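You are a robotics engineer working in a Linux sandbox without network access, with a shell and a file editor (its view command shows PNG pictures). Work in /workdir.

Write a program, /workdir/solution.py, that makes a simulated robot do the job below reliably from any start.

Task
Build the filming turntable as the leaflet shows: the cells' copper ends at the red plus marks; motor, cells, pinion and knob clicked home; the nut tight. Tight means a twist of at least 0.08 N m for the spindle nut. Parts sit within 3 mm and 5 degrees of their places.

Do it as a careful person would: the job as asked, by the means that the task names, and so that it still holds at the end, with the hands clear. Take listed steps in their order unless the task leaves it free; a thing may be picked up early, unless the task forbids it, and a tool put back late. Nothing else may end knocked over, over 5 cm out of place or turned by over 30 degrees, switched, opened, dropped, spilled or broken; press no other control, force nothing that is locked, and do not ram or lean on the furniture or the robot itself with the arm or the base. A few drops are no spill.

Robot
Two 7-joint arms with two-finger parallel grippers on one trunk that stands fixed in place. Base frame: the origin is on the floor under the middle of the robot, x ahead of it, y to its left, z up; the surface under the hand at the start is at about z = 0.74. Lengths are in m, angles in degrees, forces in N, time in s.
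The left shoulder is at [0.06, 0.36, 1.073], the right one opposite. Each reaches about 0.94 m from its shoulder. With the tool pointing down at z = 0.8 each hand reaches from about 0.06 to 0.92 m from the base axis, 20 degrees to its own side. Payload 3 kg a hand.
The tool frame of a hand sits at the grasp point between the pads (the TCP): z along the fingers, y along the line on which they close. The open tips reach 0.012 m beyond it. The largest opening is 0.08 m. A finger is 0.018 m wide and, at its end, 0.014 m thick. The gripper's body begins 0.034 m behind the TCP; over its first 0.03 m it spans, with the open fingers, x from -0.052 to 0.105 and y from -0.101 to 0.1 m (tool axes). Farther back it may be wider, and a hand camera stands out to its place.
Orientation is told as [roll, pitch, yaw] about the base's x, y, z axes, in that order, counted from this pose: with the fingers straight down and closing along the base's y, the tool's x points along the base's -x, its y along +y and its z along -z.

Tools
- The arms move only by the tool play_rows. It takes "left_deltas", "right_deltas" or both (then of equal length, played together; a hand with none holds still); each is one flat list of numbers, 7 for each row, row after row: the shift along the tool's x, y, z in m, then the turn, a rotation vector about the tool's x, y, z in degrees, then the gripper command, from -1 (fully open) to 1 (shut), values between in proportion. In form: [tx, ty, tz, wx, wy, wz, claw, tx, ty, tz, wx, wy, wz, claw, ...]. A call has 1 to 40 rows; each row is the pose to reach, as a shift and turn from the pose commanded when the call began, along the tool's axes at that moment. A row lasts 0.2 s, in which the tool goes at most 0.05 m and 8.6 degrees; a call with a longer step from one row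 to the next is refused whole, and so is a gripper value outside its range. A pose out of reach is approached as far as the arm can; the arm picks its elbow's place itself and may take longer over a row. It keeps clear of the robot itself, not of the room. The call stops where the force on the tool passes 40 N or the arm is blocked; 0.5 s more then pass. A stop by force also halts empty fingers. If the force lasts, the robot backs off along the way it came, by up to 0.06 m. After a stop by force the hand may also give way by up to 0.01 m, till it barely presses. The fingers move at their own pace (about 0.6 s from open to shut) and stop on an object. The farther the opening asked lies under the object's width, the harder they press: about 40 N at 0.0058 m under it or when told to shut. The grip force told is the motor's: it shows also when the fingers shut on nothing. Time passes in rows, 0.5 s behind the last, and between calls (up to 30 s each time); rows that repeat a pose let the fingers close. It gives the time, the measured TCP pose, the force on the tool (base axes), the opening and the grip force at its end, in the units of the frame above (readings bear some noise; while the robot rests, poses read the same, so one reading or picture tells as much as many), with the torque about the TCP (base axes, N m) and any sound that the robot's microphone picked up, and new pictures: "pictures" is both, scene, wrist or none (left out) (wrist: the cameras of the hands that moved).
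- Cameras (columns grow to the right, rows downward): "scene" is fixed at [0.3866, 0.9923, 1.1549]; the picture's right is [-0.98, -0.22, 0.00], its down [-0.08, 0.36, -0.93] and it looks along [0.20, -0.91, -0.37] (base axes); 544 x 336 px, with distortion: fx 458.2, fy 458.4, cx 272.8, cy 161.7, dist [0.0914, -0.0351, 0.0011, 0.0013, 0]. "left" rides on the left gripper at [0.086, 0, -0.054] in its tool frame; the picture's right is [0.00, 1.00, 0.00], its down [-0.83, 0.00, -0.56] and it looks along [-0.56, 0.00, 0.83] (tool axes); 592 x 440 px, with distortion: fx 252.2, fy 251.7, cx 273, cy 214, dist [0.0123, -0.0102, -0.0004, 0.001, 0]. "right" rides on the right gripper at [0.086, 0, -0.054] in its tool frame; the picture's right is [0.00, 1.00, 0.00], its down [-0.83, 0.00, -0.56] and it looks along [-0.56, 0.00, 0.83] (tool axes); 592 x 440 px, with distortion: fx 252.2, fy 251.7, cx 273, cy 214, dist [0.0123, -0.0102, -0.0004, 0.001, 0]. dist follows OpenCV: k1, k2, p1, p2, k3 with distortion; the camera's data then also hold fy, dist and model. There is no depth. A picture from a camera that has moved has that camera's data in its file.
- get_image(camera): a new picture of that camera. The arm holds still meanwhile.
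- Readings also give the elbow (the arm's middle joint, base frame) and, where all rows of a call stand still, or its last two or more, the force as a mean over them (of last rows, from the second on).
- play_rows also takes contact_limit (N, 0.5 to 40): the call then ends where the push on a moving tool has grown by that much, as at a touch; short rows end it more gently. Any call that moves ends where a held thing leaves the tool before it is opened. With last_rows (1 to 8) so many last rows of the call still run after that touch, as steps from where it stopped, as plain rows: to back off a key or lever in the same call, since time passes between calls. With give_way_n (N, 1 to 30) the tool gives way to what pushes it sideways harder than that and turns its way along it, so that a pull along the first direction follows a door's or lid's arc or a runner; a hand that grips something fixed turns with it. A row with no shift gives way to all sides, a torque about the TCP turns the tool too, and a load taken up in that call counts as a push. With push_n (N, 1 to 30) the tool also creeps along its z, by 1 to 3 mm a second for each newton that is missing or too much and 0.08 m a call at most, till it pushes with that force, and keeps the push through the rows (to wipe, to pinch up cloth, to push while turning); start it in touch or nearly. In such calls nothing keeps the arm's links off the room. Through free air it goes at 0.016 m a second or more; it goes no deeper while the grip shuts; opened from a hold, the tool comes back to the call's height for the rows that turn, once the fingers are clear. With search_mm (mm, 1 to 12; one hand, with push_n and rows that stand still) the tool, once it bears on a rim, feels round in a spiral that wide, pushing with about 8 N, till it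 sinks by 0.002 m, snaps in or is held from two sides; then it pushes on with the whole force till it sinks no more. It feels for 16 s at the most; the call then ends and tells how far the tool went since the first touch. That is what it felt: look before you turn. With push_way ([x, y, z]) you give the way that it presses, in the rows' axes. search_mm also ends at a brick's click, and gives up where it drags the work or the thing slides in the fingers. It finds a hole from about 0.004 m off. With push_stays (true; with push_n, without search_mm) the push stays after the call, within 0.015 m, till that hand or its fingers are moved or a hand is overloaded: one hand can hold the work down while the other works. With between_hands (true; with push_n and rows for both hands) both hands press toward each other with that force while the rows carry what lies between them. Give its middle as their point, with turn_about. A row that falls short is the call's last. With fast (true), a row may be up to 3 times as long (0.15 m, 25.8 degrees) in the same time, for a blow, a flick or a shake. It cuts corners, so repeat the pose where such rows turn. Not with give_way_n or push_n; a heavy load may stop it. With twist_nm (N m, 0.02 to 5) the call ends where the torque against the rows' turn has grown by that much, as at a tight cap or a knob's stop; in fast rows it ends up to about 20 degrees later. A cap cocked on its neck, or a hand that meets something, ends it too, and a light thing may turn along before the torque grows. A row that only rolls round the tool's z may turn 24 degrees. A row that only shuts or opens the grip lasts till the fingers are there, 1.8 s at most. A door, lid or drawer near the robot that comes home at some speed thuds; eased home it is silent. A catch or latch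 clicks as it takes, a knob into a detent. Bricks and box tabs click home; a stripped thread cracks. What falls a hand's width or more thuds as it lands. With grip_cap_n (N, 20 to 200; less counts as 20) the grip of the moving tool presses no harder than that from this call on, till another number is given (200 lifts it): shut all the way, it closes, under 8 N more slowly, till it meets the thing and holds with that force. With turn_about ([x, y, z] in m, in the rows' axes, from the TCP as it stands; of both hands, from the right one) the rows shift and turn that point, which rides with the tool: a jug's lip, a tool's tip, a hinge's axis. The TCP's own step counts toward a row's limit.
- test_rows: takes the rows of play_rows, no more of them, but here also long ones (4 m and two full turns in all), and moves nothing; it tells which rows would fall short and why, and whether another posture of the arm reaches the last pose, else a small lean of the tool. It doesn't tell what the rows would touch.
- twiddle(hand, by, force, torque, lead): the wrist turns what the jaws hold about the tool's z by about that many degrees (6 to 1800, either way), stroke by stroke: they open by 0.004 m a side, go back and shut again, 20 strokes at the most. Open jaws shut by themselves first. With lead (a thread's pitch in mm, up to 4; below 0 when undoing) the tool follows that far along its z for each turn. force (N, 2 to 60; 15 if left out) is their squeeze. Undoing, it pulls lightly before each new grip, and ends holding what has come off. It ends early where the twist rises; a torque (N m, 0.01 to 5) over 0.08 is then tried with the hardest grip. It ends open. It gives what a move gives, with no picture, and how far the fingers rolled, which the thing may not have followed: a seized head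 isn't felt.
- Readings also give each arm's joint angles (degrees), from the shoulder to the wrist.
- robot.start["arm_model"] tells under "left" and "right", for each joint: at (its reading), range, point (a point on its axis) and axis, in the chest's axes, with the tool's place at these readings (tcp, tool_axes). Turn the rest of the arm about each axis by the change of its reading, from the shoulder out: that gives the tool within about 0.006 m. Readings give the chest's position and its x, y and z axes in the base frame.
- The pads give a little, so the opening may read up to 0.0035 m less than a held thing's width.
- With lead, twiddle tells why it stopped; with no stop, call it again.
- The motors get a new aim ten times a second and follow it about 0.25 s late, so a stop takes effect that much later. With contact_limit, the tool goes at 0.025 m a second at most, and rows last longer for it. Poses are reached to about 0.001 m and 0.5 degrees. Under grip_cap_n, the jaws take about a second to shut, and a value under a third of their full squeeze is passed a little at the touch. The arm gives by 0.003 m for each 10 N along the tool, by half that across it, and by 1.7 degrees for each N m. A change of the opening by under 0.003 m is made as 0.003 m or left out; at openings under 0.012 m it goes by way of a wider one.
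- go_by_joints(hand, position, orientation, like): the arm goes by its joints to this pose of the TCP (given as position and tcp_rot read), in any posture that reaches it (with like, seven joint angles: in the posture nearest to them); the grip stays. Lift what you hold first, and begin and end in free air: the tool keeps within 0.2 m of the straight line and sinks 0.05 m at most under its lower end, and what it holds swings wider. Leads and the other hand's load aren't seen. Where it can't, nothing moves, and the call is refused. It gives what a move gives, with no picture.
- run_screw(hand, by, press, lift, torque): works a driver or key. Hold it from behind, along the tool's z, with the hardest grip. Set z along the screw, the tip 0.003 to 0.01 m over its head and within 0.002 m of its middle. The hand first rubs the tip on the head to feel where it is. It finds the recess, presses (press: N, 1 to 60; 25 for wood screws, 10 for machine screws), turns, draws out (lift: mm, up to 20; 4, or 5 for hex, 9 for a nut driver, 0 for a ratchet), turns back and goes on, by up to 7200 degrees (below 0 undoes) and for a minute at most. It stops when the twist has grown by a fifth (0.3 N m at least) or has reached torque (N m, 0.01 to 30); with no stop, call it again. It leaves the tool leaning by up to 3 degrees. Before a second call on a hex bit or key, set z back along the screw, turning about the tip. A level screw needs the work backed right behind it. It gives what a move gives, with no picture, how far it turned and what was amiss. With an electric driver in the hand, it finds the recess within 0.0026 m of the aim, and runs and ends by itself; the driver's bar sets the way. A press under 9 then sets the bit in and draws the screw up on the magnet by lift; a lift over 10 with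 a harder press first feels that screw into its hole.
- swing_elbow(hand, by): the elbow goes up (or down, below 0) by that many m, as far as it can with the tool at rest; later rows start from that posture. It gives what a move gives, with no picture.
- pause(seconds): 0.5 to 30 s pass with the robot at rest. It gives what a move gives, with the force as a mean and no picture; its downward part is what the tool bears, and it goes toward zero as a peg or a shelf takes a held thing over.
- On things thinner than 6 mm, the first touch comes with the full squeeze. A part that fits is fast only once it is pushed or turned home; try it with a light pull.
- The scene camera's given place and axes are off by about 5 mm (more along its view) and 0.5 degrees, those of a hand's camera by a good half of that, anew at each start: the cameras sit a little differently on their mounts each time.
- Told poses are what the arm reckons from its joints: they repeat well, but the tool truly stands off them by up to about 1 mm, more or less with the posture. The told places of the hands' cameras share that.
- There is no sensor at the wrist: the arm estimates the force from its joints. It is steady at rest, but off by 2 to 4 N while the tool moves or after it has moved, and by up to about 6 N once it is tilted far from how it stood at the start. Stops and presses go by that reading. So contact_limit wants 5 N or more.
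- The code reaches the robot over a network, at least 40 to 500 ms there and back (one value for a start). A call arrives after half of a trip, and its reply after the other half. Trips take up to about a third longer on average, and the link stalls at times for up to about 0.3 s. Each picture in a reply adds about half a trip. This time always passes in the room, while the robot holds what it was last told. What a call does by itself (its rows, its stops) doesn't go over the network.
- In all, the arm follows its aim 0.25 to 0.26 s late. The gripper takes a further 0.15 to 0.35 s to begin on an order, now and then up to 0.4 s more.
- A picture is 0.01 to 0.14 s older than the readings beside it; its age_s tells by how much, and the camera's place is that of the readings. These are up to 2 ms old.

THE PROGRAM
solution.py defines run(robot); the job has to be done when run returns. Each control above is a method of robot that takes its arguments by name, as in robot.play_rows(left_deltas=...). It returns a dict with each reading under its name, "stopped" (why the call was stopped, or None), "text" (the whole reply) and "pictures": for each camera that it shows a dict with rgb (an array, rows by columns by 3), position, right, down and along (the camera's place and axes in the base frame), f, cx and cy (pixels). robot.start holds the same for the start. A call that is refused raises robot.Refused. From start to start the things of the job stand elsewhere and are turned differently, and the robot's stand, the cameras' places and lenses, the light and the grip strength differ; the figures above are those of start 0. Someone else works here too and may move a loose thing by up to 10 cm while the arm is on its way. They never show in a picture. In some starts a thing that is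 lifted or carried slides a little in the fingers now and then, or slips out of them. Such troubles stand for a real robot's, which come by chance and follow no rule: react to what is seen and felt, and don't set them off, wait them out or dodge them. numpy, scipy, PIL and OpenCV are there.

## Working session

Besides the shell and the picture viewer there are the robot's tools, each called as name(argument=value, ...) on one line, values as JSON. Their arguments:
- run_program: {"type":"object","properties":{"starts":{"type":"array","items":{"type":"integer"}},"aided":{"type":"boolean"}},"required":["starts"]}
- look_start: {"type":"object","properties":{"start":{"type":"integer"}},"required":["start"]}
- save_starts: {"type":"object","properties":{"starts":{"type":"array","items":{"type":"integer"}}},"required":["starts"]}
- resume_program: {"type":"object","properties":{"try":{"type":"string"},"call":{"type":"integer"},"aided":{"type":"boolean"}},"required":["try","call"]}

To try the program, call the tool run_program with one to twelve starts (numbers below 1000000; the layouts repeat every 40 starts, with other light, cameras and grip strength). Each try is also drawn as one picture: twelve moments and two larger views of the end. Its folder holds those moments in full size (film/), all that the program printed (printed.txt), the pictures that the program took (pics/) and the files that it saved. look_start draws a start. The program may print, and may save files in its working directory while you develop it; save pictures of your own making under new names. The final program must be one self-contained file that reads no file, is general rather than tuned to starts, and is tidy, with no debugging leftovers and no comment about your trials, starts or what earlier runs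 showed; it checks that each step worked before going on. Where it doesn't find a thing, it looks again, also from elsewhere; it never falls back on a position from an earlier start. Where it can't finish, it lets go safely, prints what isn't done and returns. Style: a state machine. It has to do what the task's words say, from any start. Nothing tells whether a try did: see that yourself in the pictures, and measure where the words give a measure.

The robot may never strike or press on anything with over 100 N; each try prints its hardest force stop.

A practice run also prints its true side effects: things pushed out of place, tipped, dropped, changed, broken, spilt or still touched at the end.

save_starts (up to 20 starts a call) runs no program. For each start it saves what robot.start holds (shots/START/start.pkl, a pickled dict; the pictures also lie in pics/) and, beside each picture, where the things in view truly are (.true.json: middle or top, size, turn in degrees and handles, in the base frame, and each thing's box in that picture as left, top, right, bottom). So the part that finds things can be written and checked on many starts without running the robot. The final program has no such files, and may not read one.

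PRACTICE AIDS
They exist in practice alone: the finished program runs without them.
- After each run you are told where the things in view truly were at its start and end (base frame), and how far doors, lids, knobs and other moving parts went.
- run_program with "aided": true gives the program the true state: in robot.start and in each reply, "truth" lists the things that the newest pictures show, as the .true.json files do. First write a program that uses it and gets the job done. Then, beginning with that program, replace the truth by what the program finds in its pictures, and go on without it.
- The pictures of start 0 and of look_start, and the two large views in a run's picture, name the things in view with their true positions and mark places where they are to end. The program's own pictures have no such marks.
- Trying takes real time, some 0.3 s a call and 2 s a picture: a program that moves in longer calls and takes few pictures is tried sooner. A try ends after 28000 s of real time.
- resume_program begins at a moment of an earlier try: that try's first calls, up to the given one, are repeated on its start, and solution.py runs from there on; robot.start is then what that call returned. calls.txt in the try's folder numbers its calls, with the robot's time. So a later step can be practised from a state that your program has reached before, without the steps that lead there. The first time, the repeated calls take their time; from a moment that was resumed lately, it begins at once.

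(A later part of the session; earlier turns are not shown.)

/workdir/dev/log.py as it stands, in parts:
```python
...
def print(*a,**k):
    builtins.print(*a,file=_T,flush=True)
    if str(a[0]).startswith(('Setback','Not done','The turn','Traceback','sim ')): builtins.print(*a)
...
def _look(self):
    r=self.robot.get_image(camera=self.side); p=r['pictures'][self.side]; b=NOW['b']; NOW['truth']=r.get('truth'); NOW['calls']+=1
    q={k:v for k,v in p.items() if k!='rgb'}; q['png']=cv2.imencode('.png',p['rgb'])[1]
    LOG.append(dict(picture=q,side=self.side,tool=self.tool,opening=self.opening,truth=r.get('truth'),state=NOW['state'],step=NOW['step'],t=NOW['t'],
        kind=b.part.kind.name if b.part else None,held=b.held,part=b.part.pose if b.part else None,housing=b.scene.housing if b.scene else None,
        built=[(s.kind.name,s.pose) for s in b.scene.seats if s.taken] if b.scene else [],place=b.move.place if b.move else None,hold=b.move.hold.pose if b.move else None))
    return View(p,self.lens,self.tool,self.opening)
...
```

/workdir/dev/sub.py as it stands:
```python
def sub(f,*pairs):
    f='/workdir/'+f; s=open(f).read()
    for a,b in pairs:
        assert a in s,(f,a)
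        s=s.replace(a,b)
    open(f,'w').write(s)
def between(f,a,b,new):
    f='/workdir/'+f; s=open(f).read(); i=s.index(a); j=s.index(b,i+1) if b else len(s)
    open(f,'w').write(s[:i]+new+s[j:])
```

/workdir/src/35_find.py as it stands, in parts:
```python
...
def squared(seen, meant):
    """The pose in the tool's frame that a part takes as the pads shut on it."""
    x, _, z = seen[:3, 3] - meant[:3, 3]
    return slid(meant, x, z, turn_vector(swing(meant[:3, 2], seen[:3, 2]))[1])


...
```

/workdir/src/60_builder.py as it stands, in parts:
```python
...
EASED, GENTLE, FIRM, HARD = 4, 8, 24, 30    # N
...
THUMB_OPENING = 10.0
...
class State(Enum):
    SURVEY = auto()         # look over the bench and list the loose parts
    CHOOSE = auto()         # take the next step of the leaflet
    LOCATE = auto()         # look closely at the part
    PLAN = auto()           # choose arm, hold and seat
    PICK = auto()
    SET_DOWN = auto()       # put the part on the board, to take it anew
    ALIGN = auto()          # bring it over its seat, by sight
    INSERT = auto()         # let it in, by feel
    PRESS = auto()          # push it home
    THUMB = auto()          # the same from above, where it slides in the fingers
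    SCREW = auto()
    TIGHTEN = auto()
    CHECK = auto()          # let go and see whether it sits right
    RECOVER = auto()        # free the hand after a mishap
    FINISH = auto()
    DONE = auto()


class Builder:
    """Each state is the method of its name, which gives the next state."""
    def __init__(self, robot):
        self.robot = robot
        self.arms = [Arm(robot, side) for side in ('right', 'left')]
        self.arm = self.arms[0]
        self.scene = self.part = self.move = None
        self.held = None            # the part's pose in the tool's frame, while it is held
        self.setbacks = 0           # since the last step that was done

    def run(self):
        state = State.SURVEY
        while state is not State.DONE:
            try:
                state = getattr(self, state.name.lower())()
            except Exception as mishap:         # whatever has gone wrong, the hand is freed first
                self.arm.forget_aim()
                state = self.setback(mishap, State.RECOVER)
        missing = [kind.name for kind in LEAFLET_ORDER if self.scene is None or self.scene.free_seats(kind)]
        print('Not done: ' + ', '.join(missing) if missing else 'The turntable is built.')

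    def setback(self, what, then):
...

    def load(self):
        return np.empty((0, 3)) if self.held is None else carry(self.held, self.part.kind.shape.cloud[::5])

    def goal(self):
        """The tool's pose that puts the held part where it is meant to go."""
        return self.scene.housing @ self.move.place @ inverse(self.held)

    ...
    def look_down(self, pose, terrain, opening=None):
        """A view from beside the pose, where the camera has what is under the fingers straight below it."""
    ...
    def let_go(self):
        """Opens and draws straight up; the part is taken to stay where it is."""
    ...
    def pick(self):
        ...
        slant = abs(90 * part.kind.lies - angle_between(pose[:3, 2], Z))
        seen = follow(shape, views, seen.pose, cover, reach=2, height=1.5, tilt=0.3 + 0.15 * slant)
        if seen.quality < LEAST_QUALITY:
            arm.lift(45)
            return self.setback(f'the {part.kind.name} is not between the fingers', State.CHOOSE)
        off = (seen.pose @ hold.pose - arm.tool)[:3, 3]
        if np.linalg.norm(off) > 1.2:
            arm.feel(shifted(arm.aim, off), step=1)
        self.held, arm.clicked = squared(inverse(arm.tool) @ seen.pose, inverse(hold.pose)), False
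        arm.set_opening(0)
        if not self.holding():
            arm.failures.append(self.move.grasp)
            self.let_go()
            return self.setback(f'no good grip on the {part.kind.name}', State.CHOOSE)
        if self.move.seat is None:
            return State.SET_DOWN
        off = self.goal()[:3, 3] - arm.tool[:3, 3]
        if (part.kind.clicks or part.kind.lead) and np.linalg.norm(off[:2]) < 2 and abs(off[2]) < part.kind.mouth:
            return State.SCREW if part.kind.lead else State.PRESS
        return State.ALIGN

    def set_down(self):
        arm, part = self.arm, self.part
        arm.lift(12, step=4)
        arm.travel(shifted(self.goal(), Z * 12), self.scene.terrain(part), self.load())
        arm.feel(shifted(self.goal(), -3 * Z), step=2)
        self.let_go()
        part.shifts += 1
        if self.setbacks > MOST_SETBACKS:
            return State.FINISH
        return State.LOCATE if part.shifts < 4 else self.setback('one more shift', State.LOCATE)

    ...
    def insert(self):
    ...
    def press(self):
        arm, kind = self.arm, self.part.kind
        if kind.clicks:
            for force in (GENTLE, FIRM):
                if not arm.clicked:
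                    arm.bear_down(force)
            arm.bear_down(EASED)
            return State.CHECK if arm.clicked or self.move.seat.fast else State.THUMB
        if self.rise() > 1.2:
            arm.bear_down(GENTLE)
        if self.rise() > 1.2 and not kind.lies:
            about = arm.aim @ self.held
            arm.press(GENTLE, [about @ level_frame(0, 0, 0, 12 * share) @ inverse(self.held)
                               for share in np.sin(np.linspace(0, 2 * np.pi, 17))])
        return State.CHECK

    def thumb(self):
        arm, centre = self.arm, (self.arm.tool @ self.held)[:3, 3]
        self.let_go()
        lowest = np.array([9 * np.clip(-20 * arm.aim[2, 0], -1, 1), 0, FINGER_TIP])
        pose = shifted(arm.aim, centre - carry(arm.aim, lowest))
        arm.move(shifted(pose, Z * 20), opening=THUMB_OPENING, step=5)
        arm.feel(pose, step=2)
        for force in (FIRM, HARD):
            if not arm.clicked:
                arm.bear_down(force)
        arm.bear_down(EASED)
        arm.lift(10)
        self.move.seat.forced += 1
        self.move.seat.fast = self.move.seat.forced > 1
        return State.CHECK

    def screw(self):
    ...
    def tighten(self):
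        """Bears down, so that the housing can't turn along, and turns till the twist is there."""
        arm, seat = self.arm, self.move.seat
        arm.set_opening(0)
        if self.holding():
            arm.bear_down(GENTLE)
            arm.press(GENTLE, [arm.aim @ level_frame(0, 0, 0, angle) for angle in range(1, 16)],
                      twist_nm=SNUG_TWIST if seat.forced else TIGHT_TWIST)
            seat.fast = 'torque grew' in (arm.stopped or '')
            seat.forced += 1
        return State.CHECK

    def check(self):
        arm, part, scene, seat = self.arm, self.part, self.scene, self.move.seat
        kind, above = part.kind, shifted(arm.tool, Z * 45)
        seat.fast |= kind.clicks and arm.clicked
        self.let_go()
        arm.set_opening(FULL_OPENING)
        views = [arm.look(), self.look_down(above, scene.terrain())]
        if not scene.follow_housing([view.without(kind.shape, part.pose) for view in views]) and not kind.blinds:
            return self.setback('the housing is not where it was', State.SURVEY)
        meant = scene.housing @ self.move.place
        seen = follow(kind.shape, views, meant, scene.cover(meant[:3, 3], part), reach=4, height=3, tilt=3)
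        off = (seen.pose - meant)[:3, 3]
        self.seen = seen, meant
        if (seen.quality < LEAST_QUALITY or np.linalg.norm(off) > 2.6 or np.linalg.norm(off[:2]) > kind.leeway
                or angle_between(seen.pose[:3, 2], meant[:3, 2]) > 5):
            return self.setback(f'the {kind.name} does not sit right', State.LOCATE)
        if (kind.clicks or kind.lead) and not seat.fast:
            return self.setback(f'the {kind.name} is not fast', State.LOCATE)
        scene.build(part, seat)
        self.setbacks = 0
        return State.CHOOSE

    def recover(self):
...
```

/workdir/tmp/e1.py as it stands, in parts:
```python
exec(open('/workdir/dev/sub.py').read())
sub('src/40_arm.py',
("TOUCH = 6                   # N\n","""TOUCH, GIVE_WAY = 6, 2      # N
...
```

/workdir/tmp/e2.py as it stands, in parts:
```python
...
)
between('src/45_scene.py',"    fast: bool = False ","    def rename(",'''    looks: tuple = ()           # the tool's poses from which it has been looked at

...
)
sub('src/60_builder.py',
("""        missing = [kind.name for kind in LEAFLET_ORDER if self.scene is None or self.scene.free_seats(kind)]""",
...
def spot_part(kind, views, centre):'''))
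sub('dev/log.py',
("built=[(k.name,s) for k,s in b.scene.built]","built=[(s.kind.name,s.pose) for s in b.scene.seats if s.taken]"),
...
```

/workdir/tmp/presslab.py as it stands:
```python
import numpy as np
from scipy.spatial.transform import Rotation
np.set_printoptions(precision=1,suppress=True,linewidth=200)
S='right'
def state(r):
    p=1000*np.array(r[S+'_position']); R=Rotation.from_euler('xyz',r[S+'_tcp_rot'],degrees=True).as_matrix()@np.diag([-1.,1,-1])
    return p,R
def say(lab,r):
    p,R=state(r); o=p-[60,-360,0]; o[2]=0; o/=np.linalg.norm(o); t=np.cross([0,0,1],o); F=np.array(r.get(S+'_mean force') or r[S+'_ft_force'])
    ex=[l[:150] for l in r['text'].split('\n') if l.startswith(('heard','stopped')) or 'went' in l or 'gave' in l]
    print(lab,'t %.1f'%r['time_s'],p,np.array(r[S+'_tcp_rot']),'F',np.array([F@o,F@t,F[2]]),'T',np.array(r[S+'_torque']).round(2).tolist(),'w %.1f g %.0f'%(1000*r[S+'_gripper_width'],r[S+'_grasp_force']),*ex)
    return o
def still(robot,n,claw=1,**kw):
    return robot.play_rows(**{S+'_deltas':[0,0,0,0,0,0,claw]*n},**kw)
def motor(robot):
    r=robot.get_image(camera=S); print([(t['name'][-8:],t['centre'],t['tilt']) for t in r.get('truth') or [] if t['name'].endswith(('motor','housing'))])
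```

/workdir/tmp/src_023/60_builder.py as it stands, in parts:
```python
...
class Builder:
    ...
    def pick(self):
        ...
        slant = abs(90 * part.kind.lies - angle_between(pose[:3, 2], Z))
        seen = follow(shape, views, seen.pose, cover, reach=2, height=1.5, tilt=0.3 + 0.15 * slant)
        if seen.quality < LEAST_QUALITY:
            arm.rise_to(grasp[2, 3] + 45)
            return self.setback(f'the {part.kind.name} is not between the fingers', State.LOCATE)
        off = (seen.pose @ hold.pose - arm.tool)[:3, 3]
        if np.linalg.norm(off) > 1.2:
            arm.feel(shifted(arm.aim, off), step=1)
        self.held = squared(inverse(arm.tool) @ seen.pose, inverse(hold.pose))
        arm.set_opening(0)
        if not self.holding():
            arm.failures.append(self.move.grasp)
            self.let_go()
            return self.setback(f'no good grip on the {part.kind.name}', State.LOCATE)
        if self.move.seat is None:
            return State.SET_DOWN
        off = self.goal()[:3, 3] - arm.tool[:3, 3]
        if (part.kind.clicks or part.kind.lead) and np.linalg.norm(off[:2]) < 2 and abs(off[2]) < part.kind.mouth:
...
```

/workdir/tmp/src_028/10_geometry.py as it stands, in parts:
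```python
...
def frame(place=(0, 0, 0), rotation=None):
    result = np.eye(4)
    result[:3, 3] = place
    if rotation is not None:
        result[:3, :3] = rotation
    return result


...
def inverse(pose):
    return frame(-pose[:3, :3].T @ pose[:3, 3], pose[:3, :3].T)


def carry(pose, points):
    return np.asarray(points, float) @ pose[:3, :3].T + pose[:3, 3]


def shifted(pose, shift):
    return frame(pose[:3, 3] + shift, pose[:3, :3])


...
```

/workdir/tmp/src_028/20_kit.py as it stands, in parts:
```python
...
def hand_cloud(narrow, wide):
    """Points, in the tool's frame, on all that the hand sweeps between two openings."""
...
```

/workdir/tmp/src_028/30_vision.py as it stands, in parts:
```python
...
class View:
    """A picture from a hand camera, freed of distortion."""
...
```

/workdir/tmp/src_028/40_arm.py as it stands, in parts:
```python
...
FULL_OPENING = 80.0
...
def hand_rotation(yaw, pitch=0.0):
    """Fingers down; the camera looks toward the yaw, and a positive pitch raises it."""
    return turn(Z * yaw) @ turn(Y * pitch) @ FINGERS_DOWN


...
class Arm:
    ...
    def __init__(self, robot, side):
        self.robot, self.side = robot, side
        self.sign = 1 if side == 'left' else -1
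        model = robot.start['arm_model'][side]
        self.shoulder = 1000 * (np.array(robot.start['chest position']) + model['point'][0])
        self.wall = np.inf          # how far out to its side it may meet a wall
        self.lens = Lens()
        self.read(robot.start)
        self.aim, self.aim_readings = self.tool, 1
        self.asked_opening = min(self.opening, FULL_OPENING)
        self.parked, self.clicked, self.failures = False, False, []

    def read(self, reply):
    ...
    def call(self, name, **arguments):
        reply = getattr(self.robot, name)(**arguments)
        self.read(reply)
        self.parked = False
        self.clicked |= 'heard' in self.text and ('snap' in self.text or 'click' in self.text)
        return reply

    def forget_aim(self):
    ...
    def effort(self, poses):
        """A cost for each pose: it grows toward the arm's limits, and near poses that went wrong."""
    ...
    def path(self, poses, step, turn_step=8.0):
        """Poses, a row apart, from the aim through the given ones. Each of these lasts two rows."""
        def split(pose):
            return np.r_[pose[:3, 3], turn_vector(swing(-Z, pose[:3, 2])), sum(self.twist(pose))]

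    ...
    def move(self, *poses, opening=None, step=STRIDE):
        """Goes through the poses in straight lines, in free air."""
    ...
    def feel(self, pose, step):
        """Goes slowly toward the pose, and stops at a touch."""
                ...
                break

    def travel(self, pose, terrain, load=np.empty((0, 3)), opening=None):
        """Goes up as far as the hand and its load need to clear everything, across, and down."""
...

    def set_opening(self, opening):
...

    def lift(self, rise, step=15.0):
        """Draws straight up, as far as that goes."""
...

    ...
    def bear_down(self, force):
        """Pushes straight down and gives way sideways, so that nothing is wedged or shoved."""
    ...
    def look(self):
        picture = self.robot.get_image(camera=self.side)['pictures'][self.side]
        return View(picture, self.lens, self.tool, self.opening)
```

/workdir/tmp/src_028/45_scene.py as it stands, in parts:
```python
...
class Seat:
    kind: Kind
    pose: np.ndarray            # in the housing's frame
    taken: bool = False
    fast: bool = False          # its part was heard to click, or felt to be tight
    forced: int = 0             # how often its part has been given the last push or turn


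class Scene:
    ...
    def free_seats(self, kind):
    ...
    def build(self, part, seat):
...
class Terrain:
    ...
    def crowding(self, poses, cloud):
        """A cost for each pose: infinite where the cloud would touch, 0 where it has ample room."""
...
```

resume_program(try="028_start43", call=142, aided=true)

```text
start 43: the program ran to its end; ended at 275 s after 14 calls; force stops 0; side effects: none; picture: runs/030_start43/film.png
truly, at the start (base frame, m): small gear middle [0.595, -0.209, 0.754], turned 85.0 degrees; large gear middle [0.77, -0.28, 0.755], turned 29.0 degrees; orange roller middle [0.819, 0.042, 0.756], turned -61.0 degrees; orange roller middle [0.776, 0.248, 0.756], turned 160.0 degrees; orange roller middle [0.682, 0.199, 0.756], turned -28.0 degrees; black platter middle [0.794, 0.404, 0.761], turned -120.0 degrees; display plinth middle [0.829, -0.117, 0.764], turned -17.0 degrees; gear motor middle [0.433, -0.18, 0.753], turned -120.0 degrees; green cell middle [0.559, 0.281, 0.755], turned -4.0 degrees; green cell middle [0.645, 0.21, 0.759], turned -90.0 degrees; brass pinion middle [0.67, -0.105, 0.759], turned -90.0 degrees; speed knob middle [0.562, -0.274, 0.756], turned -5.0 degrees; spindle nut middle [0.673, -0.344, 0.754], turned -131.0 degrees; turntable housing middle [0.657, 0.045, 0.78], turned -90.0 degrees; blue kit board middle [0.705, 0.045, 0.753], turned -90.0 degrees
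truly, at the end (base frame, m): small gear middle [0.595, -0.209, 0.754], turned 85.0 degrees; large gear middle [0.77, -0.28, 0.755], turned 29.0 degrees; orange roller middle [0.82, 0.042, 0.756], turned -61.0 degrees; orange roller middle [0.777, 0.248, 0.756], turned 160.0 degrees; orange roller middle [0.683, 0.199, 0.756], turned -29.0 degrees; black platter middle [0.796, 0.404, 0.761], turned -121.0 degrees; display plinth middle [0.829, -0.117, 0.764], turned -17.0 degrees; gear motor middle [0.675, -0.007, 0.767], turned -121.0 degrees; green cell middle [0.72, 0.063, 0.765], turned -90.0 degrees; green cell middle [0.63, 0.064, 0.765], turned -90.0 degrees; brass pinion middle [0.675, -0.007, 0.777], turned -31.0 degrees; spindle nut middle [0.673, -0.344, 0.754], turned -131.0 degrees; turntable housing middle [0.657, 0.046, 0.78], turned -90.0 degrees; blue kit board middle [0.706, 0.045, 0.753], turned -90.0 degrees; turntable leaflet middle [0.975, 0.045, 0.873], turned -90.0 degrees
]
left_torque: [0.0, 0.23, 0.0]
left_gripper_width: 0.0795
left_grasp_force: 0.0
left_joint angles: [-0.6, -39.3, 0.5, 150.7, 0.3, 68.5, -0.4]
left_elbow: [-0.076, 0.358, 1.37]
right_position: [0.6752, -0.0055, 0.7834]
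right_tcp_rot: [-1.0, -0.1, 59.9]
right_ft_force: [-1.3, -0.1, 5.4]
right_mean force: [2.32, 1.62, 6.48]
right_torque: [0.01, -0.1, 0.16]
right_gripper_width: 0.0163
right_grasp_force: 27.0
right_joint angles: [23.1, 50.7, 8.4, 86.0, -10.6, 43.4, -23.7]
right_elbow: [0.3281, -0.2331, 1.2098]
right joints allow a turn about the tool's z of: [170.0, -200.0]
chest position: [-0.0002, 0.0001, 1.0731]
chest axes: [[1.0, 0.0, 0.0002], [0.0, 1.0, 0.0], [-0.0002, 0.0, 1.0]]
heard: pop
open t 255.0 [675.1  -5.5 783.5] [-1.   0.  59.8] F [ 0.3  0.3 -1.2] T [-0.02, -0.2, 0.11] w 22.4 g 0
up t 256.7 [674.   -6.  804.1] [-1.   0.  59.8] F [-0.2  0.  -1.2] T [0.04, -0.08, 0.02] w 22.4 g 0
[('ar motor', [0.675, -0.007, 0.767], 0), (' housing', [0.657, 0.046, 0.78], 0)]
[{'name': 'brass pinion', 'centre': [0.675, -0.007, 0.777], 'size': [0.017, 0.016, 0.009], 'yaw': -31.0, 'tilt': 0, 'foot_top_z': [0.772, 0.781]}]
shut t 259.3 [674.   -5.9 804. ] [-1.   0.  59.8] F [-0.3 -0.  -1.1] T [0.03, -0.09, 0.02] w 10.4 g 0
down t 261.8 [674.1  -5.5 793.3] [-1.   0.  59.8] F [-0.8  0.9 -1.2] T [-0.09, -0.24, 0.13] w 10.4 g 0 stopped in row 9 (right hand): the force on the tool changed by as much as was asked; the commanded pose now lies on the row's line, as far along as t
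push 8 t 264.0 [674.2  -5.5 793.2] [-1.  -0.1 59.9] F [-2.7  1.4  7.3] T [-0.09, -0.18, 0.14] w 10.6 g 1
push 16 t 266.3 [674.3  -5.6 793.2] [-1.2 -0.4 59.9] F [-3.5  0.9 15.1] T [-0.08, -0.15, 0.14] w 10.7 g 0 heard: snap
push 24 t 268.6 [674.3  -5.6 793.2] [-1.3 -0.6 59.9] F [-3.6  1.4 22.9] T [-0.09, -0.12, 0.12] w 10.7 g 0
push 30 t 270.8 [674.4  -5.6 793.2] [-1.2 -0.5 59.9] F [-3.2  0.7 29.1] T [-0.05, -0.11, 0.14] w 10.7 g 0
push 4 t 273.1 [672.3  -7.  793.4] [-0.5 -0.1 59.9] F [1.8 1.3 7.3] T [0.05, -0.1, 0.07] w 10.4 g 0
up t 274.8 [671.2  -7.4 814.8] [-0.5  0.1 59.9] F [ 0.3  0.6 -1.3] T [-0.2, -0.07, -0.1] w 10.4 g 0
[{'name': 'brass pinion', 'centre': [0.675, -0.007, 0.777], 'size': [0.017, 0.016, 0.009], 'yaw': -31.0, 'tilt': 0, 'foot_top_z': [0.772, 0.781]}]
[('ar motor', [0.675, -0.007, 0.767], 0), (' housing', [0.657, 0.046, 0.78], 0)]
```

```bash
cd /workdir; python3 - <<'E'
import sys; sys.path.insert(0,'dev')
from sub import *
sub('src/40_arm.py',
("        self.parked, self.clicked, self.failures = False, False, []\n",
 "        self.parked, self.failures = False, []\n        self.clicks = 0             # of parts heard to go home, less those heard to pop out again\n"),
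("""        self.clicked |= 'heard' in self.text and ('snap' in self.text or 'click' in self.text)
        return reply
""","""        self.listen(reply)
        return reply

    def listen(self, reply):
        heard = ' '.join(line for line in reply['text'].splitlines() if line.startswith('heard'))
        self.clicks += heard.count('snap') + heard.count('click') - heard.count('pop')
"""),
("""        picture = self.robot.get_image(camera=self.side)['pictures'][self.side]
        return View(picture, self.lens, self.tool, self.opening)
""","""        reply = self.robot.get_image(camera=self.side)
        self.listen(reply)
        return View(reply['pictures'][self.side], self.lens, self.tool, self.opening)
"""))
sub('src/60_builder.py',
("    RECOVER = auto() ","    MEND = auto()           # press home again what has popped out\n    RECOVER = auto() "),
("        self.setbacks = 0           # since the last step that was done\n",
 "        self.setbacks = 0           # since the last step that was done\n        self.undone = []\n"),
("""        missing = [kind.name for kind in LEAFLET_ORDER if self.scene is None or self.scene.free_seats(kind)]
        print('Not done: ' + ', '.join(missing) if missing else 'The turntable is built.')
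""","""        self.undone += [kind.name for kind in LEAFLET_ORDER if self.scene is None or self.scene.free_seats(kind)]
        print('Not done: ' + ', '.join(self.undone) if self.undone else 'The turntable is built.')
"""),
("""    def load(self):""","""    def clicks(self):
        \"\"\"The clicks, less the pops, that have been heard since the last step was done.\"\"\"
        return sum(arm.clicks for arm in self.arms)

    def forget_clicks(self):
        for arm in self.arms:
            arm.clicks = 0

    def push_home(self, forces, clicks=1):
        \"\"\"Bears down with one force after another till so many clicks are there, and eases off.\"\"\"
        for force in forces:
            if self.clicks() < clicks:
                self.arm.bear_down(force)
        self.arm.bear_down(EASED)

    def load(self):"""),
("        self.held, arm.clicked = squared(inverse(arm.tool) @ seen.pose, inverse(hold.pose)), False\n",
 "        self.held = squared(inverse(arm.tool) @ seen.pose, inverse(hold.pose))\n"),
("""            for force in (GENTLE, FIRM):
                if not arm.clicked:
                    arm.bear_down(force)
            arm.bear_down(EASED)
            return State.CHECK if arm.clicked or self.move.seat.fast else State.THUMB
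""","""            self.push_home((GENTLE, FIRM))
            arm.set_opening(self.move.hold.width + 2 * RELEASE_GAP)
            return State.CHECK if self.clicks() > 0 else State.THUMB
"""),
("""        for force in (FIRM, HARD):
            if not arm.clicked:
                arm.bear_down(force)
        arm.bear_down(EASED)
        arm.lift(10)
        self.move.seat.forced += 1
        self.move.seat.fast = self.move.seat.forced > 1
        return State.CHECK
""","""        self.push_home((FIRM, HARD))
        arm.lift(10)
        self.move.seat.forced += 1
        return State.CHECK
"""),
("""        seat.fast |= kind.clicks and arm.clicked
""",""),
("""        if (kind.clicks or kind.lead) and not seat.fast:
            return self.setback(f'the {kind.name} is not fast', State.LOCATE)
        scene.build(part, seat)
        self.setbacks = 0
        return State.CHOOSE
""","""        if kind.clicks and self.clicks() < 1 and seat.forced < 3:
            return self.setback(f'the {kind.name} has not clicked', State.LOCATE)
        if kind.lead and not seat.tight:
            return self.setback(f'the {kind.name} is not tight', State.LOCATE)
        scene.build(part, seat)
        self.setbacks = 0
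        if self.clicks() < 0:
            return State.MEND
        self.forget_clicks()
        return State.CHOOSE

    def mend(self):
        arm, scene, terrain = self.arm, self.scene, self.scene.terrain()
        for seat in reversed([seat for seat in scene.seats if seat.taken and seat.kind.clicks]):
            place = scene.housing @ seat.pose
            top = carry(place, seat.kind.shape.cloud)[:, 2].max()
            poses = frame((*place[:2, 3], top + FINGER_TIP + 2), hand_rotation(0)) @ SPINS
            costs = arm.effort(poses) + terrain.crowding(poses, hand_cloud(0, THUMB_OPENING))
            if self.clicks() < 0 and costs.min() < np.inf:
                arm.travel(shifted(poses[costs.argmin()], Z * 10), terrain, opening=THUMB_OPENING)
                arm.feel(shifted(poses[costs.argmin()], -6 * Z), step=2)
                self.push_home((FIRM, HARD), clicks=0)
                arm.lift(45)
        if self.clicks() < 0:
            self.undone.append('a part that popped out has not clicked again')
        self.forget_clicks()
        return State.CHOOSE
"""),
("seat.fast = 'torque grew'","seat.tight = 'torque grew'"))
sub('src/45_scene.py',("    fast: bool = False          # its part was heard to click, or felt to be tight\n","    tight: bool = False         # its part has been felt to be screwed tight\n"))
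sub('dev/log.py',("    q={k:v for k,v in p.items() if k!='rgb'}","    self.listen(r)\n    if 'heard' in r['text']: print('       IMAGE',[l for l in r['text'].split('\\n') if l.startswith('heard')])\n    q={k:v for k,v in p.items() if k!='rgb'}"))
E
grep -n "clicked\|\.fast" src/*.py
```

```text
src/60_builder.py:370:            return self.setback(f'the {kind.name} has not clicked', State.LOCATE)
src/60_builder.py:393:            self.undone.append('a part that popped out has not clicked again')
```

```bash
cd /workdir && python3 - <<'E'
import sys; sys.path.insert(0,'dev')
from sub import *
between('src/60_builder.py','    def clicks(self):','    def push_home','''    def clicks(self):
        """Books the clicks and pops that have been heard to the seat in hand, and gives its balance."""
        for arm in self.arms:
            self.move.seat.clicks, arm.clicks = self.move.seat.clicks + arm.clicks, 0
        return self.move.seat.clicks

''')
sub('src/60_builder.py',
("""            arm.set_opening(self.move.hold.width + 2 * RELEASE_GAP)
            return State.CHECK if""","""            self.let_go()
            return State.CHECK if"""),
("""        arm, centre = self.arm, (self.arm.tool @ self.held)[:3, 3]
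        self.let_go()
        lowest""","""        arm = self.arm
        lowest"""),
("shifted(arm.aim, centre - carry(arm.aim, lowest))","shifted(arm.aim, self.part.pose[:3, 3] - carry(arm.aim, lowest))"),
("""        arm.lift(10)
        self.move.seat.forced""","""        arm.lift(40)
        self.move.seat.forced"""),
("""        arm, part, scene, seat = self.arm, self.part, self.scene, self.move.seat
        kind, above = part.kind, shifted(arm.tool, Z * 45)
        self.let_go()
        arm.set_opening(FULL_OPENING)
        views = [arm.look(), self.look_down(above, scene.terrain())]
""","""        arm, part, scene, seat, kind = self.arm, self.part, self.scene, self.move.seat, self.part.kind
        if self.held is not None:
            self.let_go()
        arm.set_opening(FULL_OPENING)
        views = [arm.look(), self.look_down(arm.aim, scene.terrain())]
"""),
("""        if self.clicks() < 0:
            return State.MEND
        self.forget_clicks()
        return State.CHOOSE
""","""        return State.MEND if self.clicks() < 0 else State.CHOOSE
"""),
("        self.forget_clicks()\n",""))
sub('src/45_scene.py',("    tight: bool = False ","    clicks: int = 0             # less pops, heard while its part was put in\n    tight: bool = False "))
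sub('src/40_arm.py',("# of parts heard to go home, less those heard to pop out again","# heard as parts go home, less the pops of those that come out again"))
E
sed -n '/def press(self):/,/def screw/p;/def check/,/def recover/p' src/60_builder.py
```

```text
    def press(self):
        arm, kind = self.arm, self.part.kind
        if kind.clicks:
            self.push_home((GENTLE, FIRM))
            self.let_go()
            return State.CHECK if self.clicks() > 0 else State.THUMB
        if self.rise() > 1.2:
            arm.bear_down(GENTLE)
        if self.rise() > 1.2 and not kind.lies:
            about = arm.aim @ self.held
            arm.press(GENTLE, [about @ level_frame(0, 0, 0, 12 * share) @ inverse(self.held)
                               for share in np.sin(np.linspace(0, 2 * np.pi, 17))])
        return State.CHECK

    def thumb(self):
        arm = self.arm
        lowest = np.array([9 * np.clip(-20 * arm.aim[2, 0], -1, 1), 0, FINGER_TIP])
        pose = shifted(arm.aim, self.part.pose[:3, 3] - carry(arm.aim, lowest))
        arm.move(shifted(pose, Z * 20), opening=THUMB_OPENING, step=5)
        arm.feel(pose, step=2)
        self.push_home((FIRM, HARD))
        arm.lift(40)
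        self.move.seat.forced += 1
        return State.CHECK

    def screw(self):
    def check(self):
        arm, part, scene, seat, kind = self.arm, self.part, self.scene, self.move.seat, self.part.kind
        if self.held is not None:
            self.let_go()
        arm.set_opening(FULL_OPENING)
        views = [arm.look(), self.look_down(arm.aim, scene.terrain())]
        if not scene.follow_housing([view.without(kind.shape, part.pose) for view in views]) and not kind.blinds:
            return self.setback('the housing is not where it was', State.SURVEY)
        meant = scene.housing @ self.move.place
        seen = follow(kind.shape, views, meant, scene.cover(meant[:3, 3], part), reach=4, height=3, tilt=3)
        off = (seen.pose - meant)[:3, 3]
        self.seen = seen, meant
        if (seen.quality < LEAST_QUALITY or np.linalg.norm(off) > 2.6 or np.linalg.norm(off[:2]) > kind.leeway
                or angle_between(seen.pose[:3, 2], meant[:3, 2]) > 5):
            return self.setback(f'the {kind.name} does not sit right', State.LOCATE)
        if kind.clicks and self.clicks() < 1 and seat.forced < 3:
            return self.setback(f'the {kind.name} has not clicked', State.LOCATE)
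        if kind.lead and not seat.tight:
            return self.setback(f'the {kind.name} is not tight', State.LOCATE)
        scene.build(part, seat)
        self.setbacks = 0
        return State.MEND if self.clicks() < 0 else State.CHOOSE

    def mend(self):
        arm, scene, terrain = self.arm, self.scene, self.scene.terrain()
        for seat in reversed([seat for seat in scene.seats if seat.taken and seat.kind.clicks]):
            place = scene.housing @ seat.pose
            top = carry(place, seat.kind.shape.cloud)[:, 2].max()
            poses = frame((*place[:2, 3], top + FINGER_TIP + 2), hand_rotation(0)) @ SPINS
            costs = arm.effort(poses) + terrain.crowding(poses, hand_cloud(0, THUMB_OPENING))
            if self.clicks() < 0 and costs.min() < np.inf:
                arm.travel(shifted(poses[costs.argmin()], Z * 10), terrain, opening=THUMB_OPENING)
                arm.feel(shifted(poses[costs.argmin()], -6 * Z), step=2)
                self.push_home((FIRM, HARD), clicks=0)
                arm.lift(45)
        if self.clicks() < 0:
            self.undone.append('a part that popped out has not clicked again')
        return State.CHOOSE

    def recover(self):
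```

```bash
cd /workdir && python3 - <<'E'
import sys; sys.path.insert(0,'dev')
from sub import *
sub('src/60_builder.py',
("self.clicks() < 1 and seat.forced < 3:","self.clicks() < 1 and seat.forced < 2:"),
("return State.MEND if self.clicks() < 0 else State.CHOOSE","return State.MEND if self.clicks() < kind.clicks else State.CHOOSE"),
("""    def push_home(self, forces, clicks=1):
        \"\"\"Bears down with one force after another till so many clicks are there, and eases off.\"\"\"
        for force in forces:
            if self.clicks() < clicks:
""","""    def click_missing(self):
        return self.clicks() < int(self.part.kind.clicks)

    def push_home(self, *forces):
        \"\"\"Bears down with one force after another till the click is there, and eases off.\"\"\"
        for force in forces:
            if self.click_missing():
"""),
("self.push_home((GENTLE, FIRM))","self.push_home(GENTLE, FIRM)"),
("return State.CHECK if self.clicks() > 0 else State.THUMB","return State.THUMB if self.click_missing() else State.CHECK"),
("self.push_home((FIRM, HARD), clicks=0)","self.push_home(FIRM, HARD)"),
("self.push_home((FIRM, HARD))","self.push_home(FIRM, HARD)"),
("if kind.clicks and self.clicks() < 1 and seat.forced < 2:","if kind.clicks and self.click_missing() and seat.forced < 2:"),
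("return State.MEND if self.clicks() < kind.clicks else State.CHOOSE","return State.MEND if self.click_missing() else State.CHOOSE"),
("if self.clicks() < 0 and costs.min() < np.inf:","if self.click_missing() and costs.min() < np.inf:"),
("""        if self.clicks() < 0:
            self.undone.append('a part that popped out has not clicked again')
""","""        if self.click_missing():
            self.undone.append(f'a click is missing since the {self.part.kind.name} was put in')
"""),
("# press home again what has popped out","# press all that should click once more, as a click is missing"),
("""        arm.lift(12, step=4)
        views = [self.look_down(shifted(self.goal(), Z * (kind.entry + 30))""","""        arm.lift(12, step=4)
        self.move.seat.clicks = min(self.clicks(), 0)
        views = [self.look_down(shifted(self.goal(), Z * (kind.entry + 30))"""))
E
cat > tmp/fakepop.py <<'E'

_check=Builder.check
def _fake(self):
    if self.part.kind.name=='roller' and len(self.scene.free_seats(self.part.kind))==1: self.arm.clicks-=1
    return _check(self)
Builder.check=_fake
E
dev/build.sh dev/log.py tmp/fakepop.py
```

```text
(no output)
```

run_program(starts=[43,70,73,75], aided=true)

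```text
start 43: the program ran to its end; ended at 1013 s after 469 calls; force stops 0; side effects: none; picture: runs/031_start43/film.png
truly, at the start (base frame, m): small gear middle [0.595, -0.209, 0.754], turned 85.0 degrees; large gear middle [0.77, -0.28, 0.755], turned 29.0 degrees; orange roller middle [0.819, 0.042, 0.756], turned -61.0 degrees; orange roller middle [0.776, 0.248, 0.756], turned 160.0 degrees; orange roller middle [0.682, 0.199, 0.756], turned -28.0 degrees; black platter middle [0.794, 0.404, 0.761], turned -120.0 degrees; display plinth middle [0.829, -0.117, 0.764], turned -17.0 degrees; gear motor middle [0.433, -0.18, 0.753], turned -120.0 degrees; green cell middle [0.559, 0.281, 0.755], turned -4.0 degrees; green cell middle [0.645, 0.21, 0.759], turned -90.0 degrees; brass pinion middle [0.67, -0.105, 0.759], turned -90.0 degrees; speed knob middle [0.562, -0.274, 0.756], turned -5.0 degrees; spindle nut middle [0.673, -0.344, 0.754], turned -131.0 degrees; turntable housing middle [0.657, 0.045, 0.78], turned -90.0 degrees; blue kit board middle [0.705, 0.045, 0.753], turned -90.0 degrees
truly, at the end (base frame, m): black platter middle [0.673, 0.046, 0.794], turned -152.0 degrees; display plinth middle [0.673, 0.046, 0.806], turned 13.0 degrees; speed knob middle [0.565, 0.046, 0.778], turned -5.0 degrees; spindle nut middle [0.673, 0.046, 0.809], turned -141.0 degrees
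Not done: a click is missing since the roller was put in
sim 1013 s, cpu 77 s, rss 357 MB, elbow out [200, 303]

start 70: the program ran to its end; ended at 1214 s after 559 calls; force stops 0; side effects: none; picture: runs/031_start70/film.png
truly, at the start (base frame, m): small gear middle [0.462, -0.188, 0.746], turned -107.0 degrees; large gear middle [0.628, -0.342, 0.755], turned -109.0 degrees; orange roller middle [0.75, 0.068, 0.756], turned -156.0 degrees; orange roller middle [0.754, 0.004, 0.756], turned 84.0 degrees; orange roller middle [0.802, 0.247, 0.756], turned 120.0 degrees; black platter middle [0.704, 0.433, 0.758], turned 80.0 degrees; display plinth middle [0.779, -0.148, 0.764], turned 173.0 degrees; gear motor middle [0.493, -0.133, 0.761], turned 90.0 degrees; green cell middle [0.477, 0.188, 0.752], turned 167.0 degrees; green cell middle [0.595, 0.21, 0.759], turned -90.0 degrees; brass pinion middle [0.62, -0.105, 0.759], turned -90.0 degrees; speed knob middle [0.431, -0.256, 0.748], turned 176.0 degrees; spindle nut middle [0.713, -0.225, 0.754], turned 54.0 degrees; turntable housing middle [0.607, 0.045, 0.78], turned -90.0 degrees; blue kit board middle [0.655, 0.045, 0.753], turned -90.0 degrees
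truly, at the end (base frame, m): black platter middle [0.624, 0.045, 0.794], turned 107.0 degrees; display plinth middle [0.625, 0.045, 0.806], turned -178.0 degrees; speed knob middle [0.517, 0.047, 0.778], turned 175.0 degrees; spindle nut middle [0.625, 0.045, 0.809], turned 123.0 degrees
Setback: the small gear is not between the fingers
Setback: the small gear is not where it was
Not done: a click is missing since the roller was put in
sim 1214 s, cpu 93 s, rss 357 MB, elbow out [202, 271]

start 73: the program ran to its end; ended at 998 s after 445 calls; force stops 0; side effects: none; picture: runs/031_start73/film.png
truly, at the start (base frame, m): small gear middle [0.609, -0.034, 0.754], turned -168.0 degrees; large gear middle [0.68, -0.13, 0.762], turned -90.0 degrees; orange roller middle [0.797, 0.171, 0.756], turned -161.0 degrees; orange roller middle [0.822, 0.224, 0.756], turned 18.0 degrees; orange roller middle [0.843, 0.185, 0.756], turned -155.0 degrees; black platter middle [0.715, 0.454, 0.762], turned 96.0 degrees; display plinth middle [0.8, -0.063, 0.764], turned -60.0 degrees; gear motor middle [0.484, -0.088, 0.753], turned 13.0 degrees; green cell middle [0.56, 0.314, 0.755], turned 29.0 degrees; green cell middle [0.645, 0.26, 0.759], turned -90.0 degrees; brass pinion middle [0.67, -0.055, 0.759], turned -90.0 degrees; speed knob middle [0.645, -0.226, 0.756], turned 44.0 degrees; spindle nut middle [0.676, -0.295, 0.754], turned 139.0 degrees; turntable housing middle [0.657, 0.095, 0.78], turned -90.0 degrees; blue kit board middle [0.705, 0.095, 0.753], turned -90.0 degrees
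truly, at the end (base frame, m): black platter middle [0.674, 0.094, 0.794], turned 35.0 degrees; display plinth middle [0.674, 0.094, 0.806], turned -41.0 degrees; speed knob middle [0.566, 0.095, 0.778], turned 43.0 degrees
Not done: a click is missing since the roller was put in
sim 998 s, cpu 77 s, rss 353 MB, elbow out [164, 300]

start 75: the program ran to its end; ended at 1102 s after 467 calls; force stops 0; side effects: none; picture: runs/031_start75/film.png
truly, at the start (base frame, m): small gear middle [0.481, -0.126, 0.751], turned -84.0 degrees; large gear middle [0.75, -0.191, 0.755], turned 9.0 degrees; orange roller middle [0.782, 0.078, 0.756], turned 74.0 degrees; orange roller middle [0.686, 0.273, 0.756], turned -8.0 degrees; orange roller middle [0.75, 0.147, 0.756], turned 138.0 degrees; black platter middle [0.75, 0.436, 0.761], turned -82.0 degrees; display plinth middle [0.758, -0.098, 0.764], turned 80.0 degrees; gear motor middle [0.494, -0.057, 0.761], turned 154.0 degrees; green cell middle [0.526, 0.322, 0.755], turned -27.0 degrees; green cell middle [0.595, 0.26, 0.759], turned -90.0 degrees; brass pinion middle [0.62, -0.055, 0.759], turned -90.0 degrees; speed knob middle [0.531, -0.175, 0.756], turned 138.0 degrees; spindle nut middle [0.681, -0.27, 0.754], turned 71.0 degrees; turntable housing middle [0.607, 0.095, 0.78], turned -90.0 degrees; blue kit board middle [0.655, 0.095, 0.753], turned -90.0 degrees
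truly, at the end (base frame, m): black platter middle [0.624, 0.093, 0.794], turned -88.0 degrees; display plinth middle [0.624, 0.092, 0.806], turned 98.0 degrees; speed knob middle [0.516, 0.096, 0.778], turned 136.0 degrees
solution.py:591: RuntimeWarning: divide by zero encountered in divide
  columns, rows = ((along / z * float(focal) + float(centre + 0.5)).clip(0, size - 1).astype(np.int32)
Not done: a click is missing since the roller was put in
sim 1102 s, cpu 74 s, rss 358 MB, elbow out [173, 334]
```

```bash
cd /workdir && grep -n "pop\|IMAGE" runs/031_*/trace.txt; grep -A12 "INSERT pinion" runs/031_start43/trace.txt | cut -c1-200; for s in 43 70 73 75; do echo == $s; grep -B14 "MEND" runs/031_start$s/trace.txt | cut -c1-130 | grep -v CHECK; done; grep -c "heard: snap" runs/031_*/trace.txt
```

```text
 260 c142 INSERT pinion 
       {'push_n': 8}  rise 1.1 F [-2.5 -1.4  7.6] w 16.3 
       {'push_n': 24}  rise -4.0 F [-3.3 -2.4 19.5] w 16.0 
       {'push_n': 4}  rise -3.7 F [1.9 1.5 6.2] w 15.8 
 271 c147 PRESS pinion 
       {'contact_limit': 6}  F [ 0.7  0.3 -0.9] w 9.9 touch
       {'push_n': 24}  F [-2.6 -1.8 19.1] w 9.9  heard: snap
       {'push_n': 4}  F [1.9 1.4 5.9] w 9.9 
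 281 c152 THUMB pinion 
 286 c156 CHECK pinion  H [673.   45.  748.4] yaw -1.1 q 0.43 true [673.   45.7] -1.0 | off [-0.  -0.2  0.5] ang 1.0 q 0.51 true off [ 0.  -0.1  0. ] tilt 0
 295 c161 LOCATE small gear [ 595.3 -209.2  754.3] tilt 0 yaw 0  err [ 0.3 -0.2  0.3] true tilt 0 yaw 85.0
 295 c161 PLAN small gear right cost 3.6 lean 0/0 seat w 13 in hand [ 0.   0.  12.8]
       {'contact_limit': 6}  F [ 0.4 -0.2 -0.3] w 21.0 
== 43
       {'push_n': 30}  F [ 0.4  1.  29.2] w 10.9 
       {'push_n': 4}  F [ 3.8 -1.9  7.4] w 9.8 
       {'contact_limit': 6}  F [ 1.  -0.7 -0.6] w 9.8 touch
       {'push_n': 24}  F [-2.   0.5 20.5] w 9.8 
       {'push_n': 30}  F [-0.7 -0.1 29.3] w 9.8 
       {'push_n': 4}  F [ 2.9 -3.4  6.7] w 9.8 
       {'contact_limit': 6}  F [ 1.2 -1.5 -1. ] w 9.9 touch
       {'push_n': 24}  F [-2.5  0.2 20.1] w 10.2 
       {'push_n': 30}  F [-0.8 -1.  29.1] w 10.2 
       {'push_n': 4}  F [ 3.6 -2.   7.6] w 9.8 
       {'contact_limit': 6}  F [ 1.2  0.2 -0.2] w 9.9 touch
       {'push_n': 24}  F [-2.2  1.8 20.3] w 10.6 
       {'push_n': 30}  F [-0.3  0.6 29.2] w 10.6 
       {'push_n': 4}  F [ 3.5 -0.7  7.5] w 9.8 
 647 c347 MEND roller 
== 70
       {'push_n': 30}  F [-1.5 -0.4 29.2] w 9.9 
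       {'push_n': 4}  F [1.4 1.6 7.1] w 9.9 
       {'contact_limit': 6}  F [ 1.1  0.8 -0.3] w 9.9 touch
       {'push_n': 24}  F [-1.2 -1.5 20.4] w 9.7 
       {'push_n': 30}  F [-0.1  0.3 29.3] w 9.7 
       {'push_n': 4}  F [2.1 3.7 7.3] w 9.4 
       {'contact_limit': 6}  F [1.  1.5 0.2] w 9.9 touch
       {'push_n': 24}  F [-1.6 -1.  20. ] w 9.9 
       {'push_n': 30}  F [-0.3 -0.4 29. ] w 9.9 
       {'push_n': 4}  F [2.3 3.1 8. ] w 9.9 
       {'contact_limit': 6}  F [-0.3  2.7 -0.3] w 9.9 touch
       {'push_n': 24}  F [-2.2  1.9 20.4] w 9.9 
       {'push_n': 30}  F [-1.3  2.5 29.2] w 9.9 
       {'push_n': 4}  F [1.9 3.  7.6] w 9.9 
 832 c438 MEND roller 
== 73
       {'push_n': 30}  F [-3.4  0.1 29.4] w 11.0 
       {'push_n': 4}  F [ 1.1 -0.5  7.7] w 10.1 
       {'contact_limit': 6}  F [ 0.3 -0.5  0.7] w 10.1 touch
       {'push_n': 24}  F [-3.3  1.1 20.4] w 10.1 
       {'push_n': 30}  F [-2.4  0.5 29.4] w 10.1 
       {'push_n': 4}  F [ 1.6 -1.   7. ] w 10.1 
       {'contact_limit': 6}  F [-0.8  0.1  1.6] w 10.1 touch
       {'push_n': 24}  F [-3.5  2.  20.4] w 9.9 
       {'push_n': 30}  F [-2.7  1.9 29. ] w 9.9 
       {'push_n': 4}  F [ 0.9 -0.1  7.3] w 10.1 
       {'contact_limit': 6}  F [-2.3  1.2  0. ] w 10.1 touch
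       {'push_n': 24}  F [-5.3  3.1 20.3] w 10.8 
       {'push_n': 30}  F [-3.6  2.1 29.1] w 10.8 
       {'push_n': 4}  F [ 0.9 -1.   7.4] w 10.1 
 618 c321 MEND roller 
== 75
       {'push_n': 30}  F [-0.5  1.5 29.5] w 10.9 
       {'push_n': 4}  F [ 2.8 -1.9  7.2] w 10.2 
       {'contact_limit': 6}  F [ 0.9 -1.   2.1] w 10.2 touch
       {'push_n': 24}  F [-1.9  0.3 21.1] w 10.2 
       {'push_n': 30}  F [-0.7 -0.4 29.5] w 10.2 
       {'push_n': 4}  F [ 2.5 -2.2  7.2] w 10.2 
       {'contact_limit': 6}  F [ 2.2 -0.4  3.5] w 10.2 touch
       {'push_n': 24}  F [-0.7  1.2 20.9] w 10.5 
       {'push_n': 30}  F [-0.2  0.5 29.1] w 10.5 
       {'push_n': 4}  F [ 2.5 -1.4  7.8] w 10.2 
       {'contact_limit': 6}  F [1.1 0.4 2.3] w 10.2 touch
       {'push_n': 24}  F [-1.8  2.2 20.9] w 10.5 
       {'push_n': 30}  F [-0.1  1.1 29.3] w 10.5 
       {'push_n': 4}  F [ 2.6 -1.1  7.6] w 10.2 
 724 c348 MEND roller 
runs/031_start43/trace.txt:5
runs/031_start70/trace.txt:5
runs/031_start73/trace.txt:5
runs/031_start75/trace.txt:5
```

```bash
cd /workdir && python3 - <<'E'
import sys; sys.path.insert(0,'dev')
from sub import *
sub('src/30_vision.py',("((along / z * float(focal)","((along / z.clip(1) * float(focal)"))
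E
grep -A12 "INSERT nut" runs/031_start73/trace.txt | cut -c1-220; grep "PLAN nut" runs/031_start73/trace.txt
```

```text
 768 c403 INSERT nut 
       {'by': 900.0}  rise 6.0 F [ 1.7 -1.4  0.9] w 38.5  fingers rolled: 900.0
       {'contact_limit': 6}  rise 4.5 F [ 1.6 -1.4  1.3] w 38.5 
       {'by': 900.0}  rise 2.9 F [ 1.3 -1.3  0.3] w 38.5  fingers rolled: 900.0
       {'contact_limit': 6}  rise 1.9 F [ 1.6 -1.4  1.1] w 38.5 
       {'by': 900.0}  rise 0.8 F [ 2.3 -0.3 -1. ] w 38.5 the twist at the wrist rose to the torque asked for fingers rolled: 335.0
       {'contact_limit': 6}  rise 0.8 F [ 2.4 -0.3 -0.9] w 38.5 
 933 c409 SCREW nut 
       {'push_n': 8}  rise 0.5 F [ 2.3 -0.6  7.1] w 24.2 
       {'push_n': 8, 'twist_nm': 0.16}  rise 0.5 F [ 1.6 -0.1  0.4] w 24.2 the torque grew by the amount asked
 939 c412 TIGHTEN nut 
 946 c418 CHECK nut  H [673.4  93.1 748.7] yaw -1.3 q 0.59 true [674.   93.7] -1.0 | off [ 0.5  1.4 -0.8] ang 0.6 q 0.64 true off [ 0.6  0.6 -0.5] tilt 0
 955 c423 LOCATE plinth [800.4 -63.7 764.9] tilt 0 yaw 0  err [ 0.4 -0.7  0.9] true tilt 0 yaw -60.0
 745 c390 PLAN nut right cost 3.3 lean 0/0 seat w 26 in hand [0.  0.  7.5]
```

```bash
cd /workdir && cp tmp/presslab.py solution.py && cat >> solution.py <<'E'

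def run(robot):
    def nut():
        r=robot.get_image(camera=S); print([(t['name'][-8:],t['centre'],t['yaw']) for t in r['truth'] if t['name'].endswith(('nut','platter','knob','housing'))])
    say('start',robot.start); nut()
    say('rest',still(robot,4)); say('bear',still(robot,8,push_n=12,give_way_n=2))
    for tw in (0.04,0.08,0.10,0.12,0.15,0.2):
        r=robot.play_rows(**{S+'_deltas':sum([[0,0,0,0,0,-0.5*(k+1),1] for k in range(16)],[])},push_n=12,twist_nm=tw); say('undo %.2f'%tw,r); nut()
        if not r['stopped']: break
        say('back',robot.play_rows(**{S+'_deltas':[0,0,0,0,0,0,0.2]*5})); say('shut',still(robot,6)); say('bear',still(robot,8,push_n=12,give_way_n=2))
E
```

```text
(no output)
```

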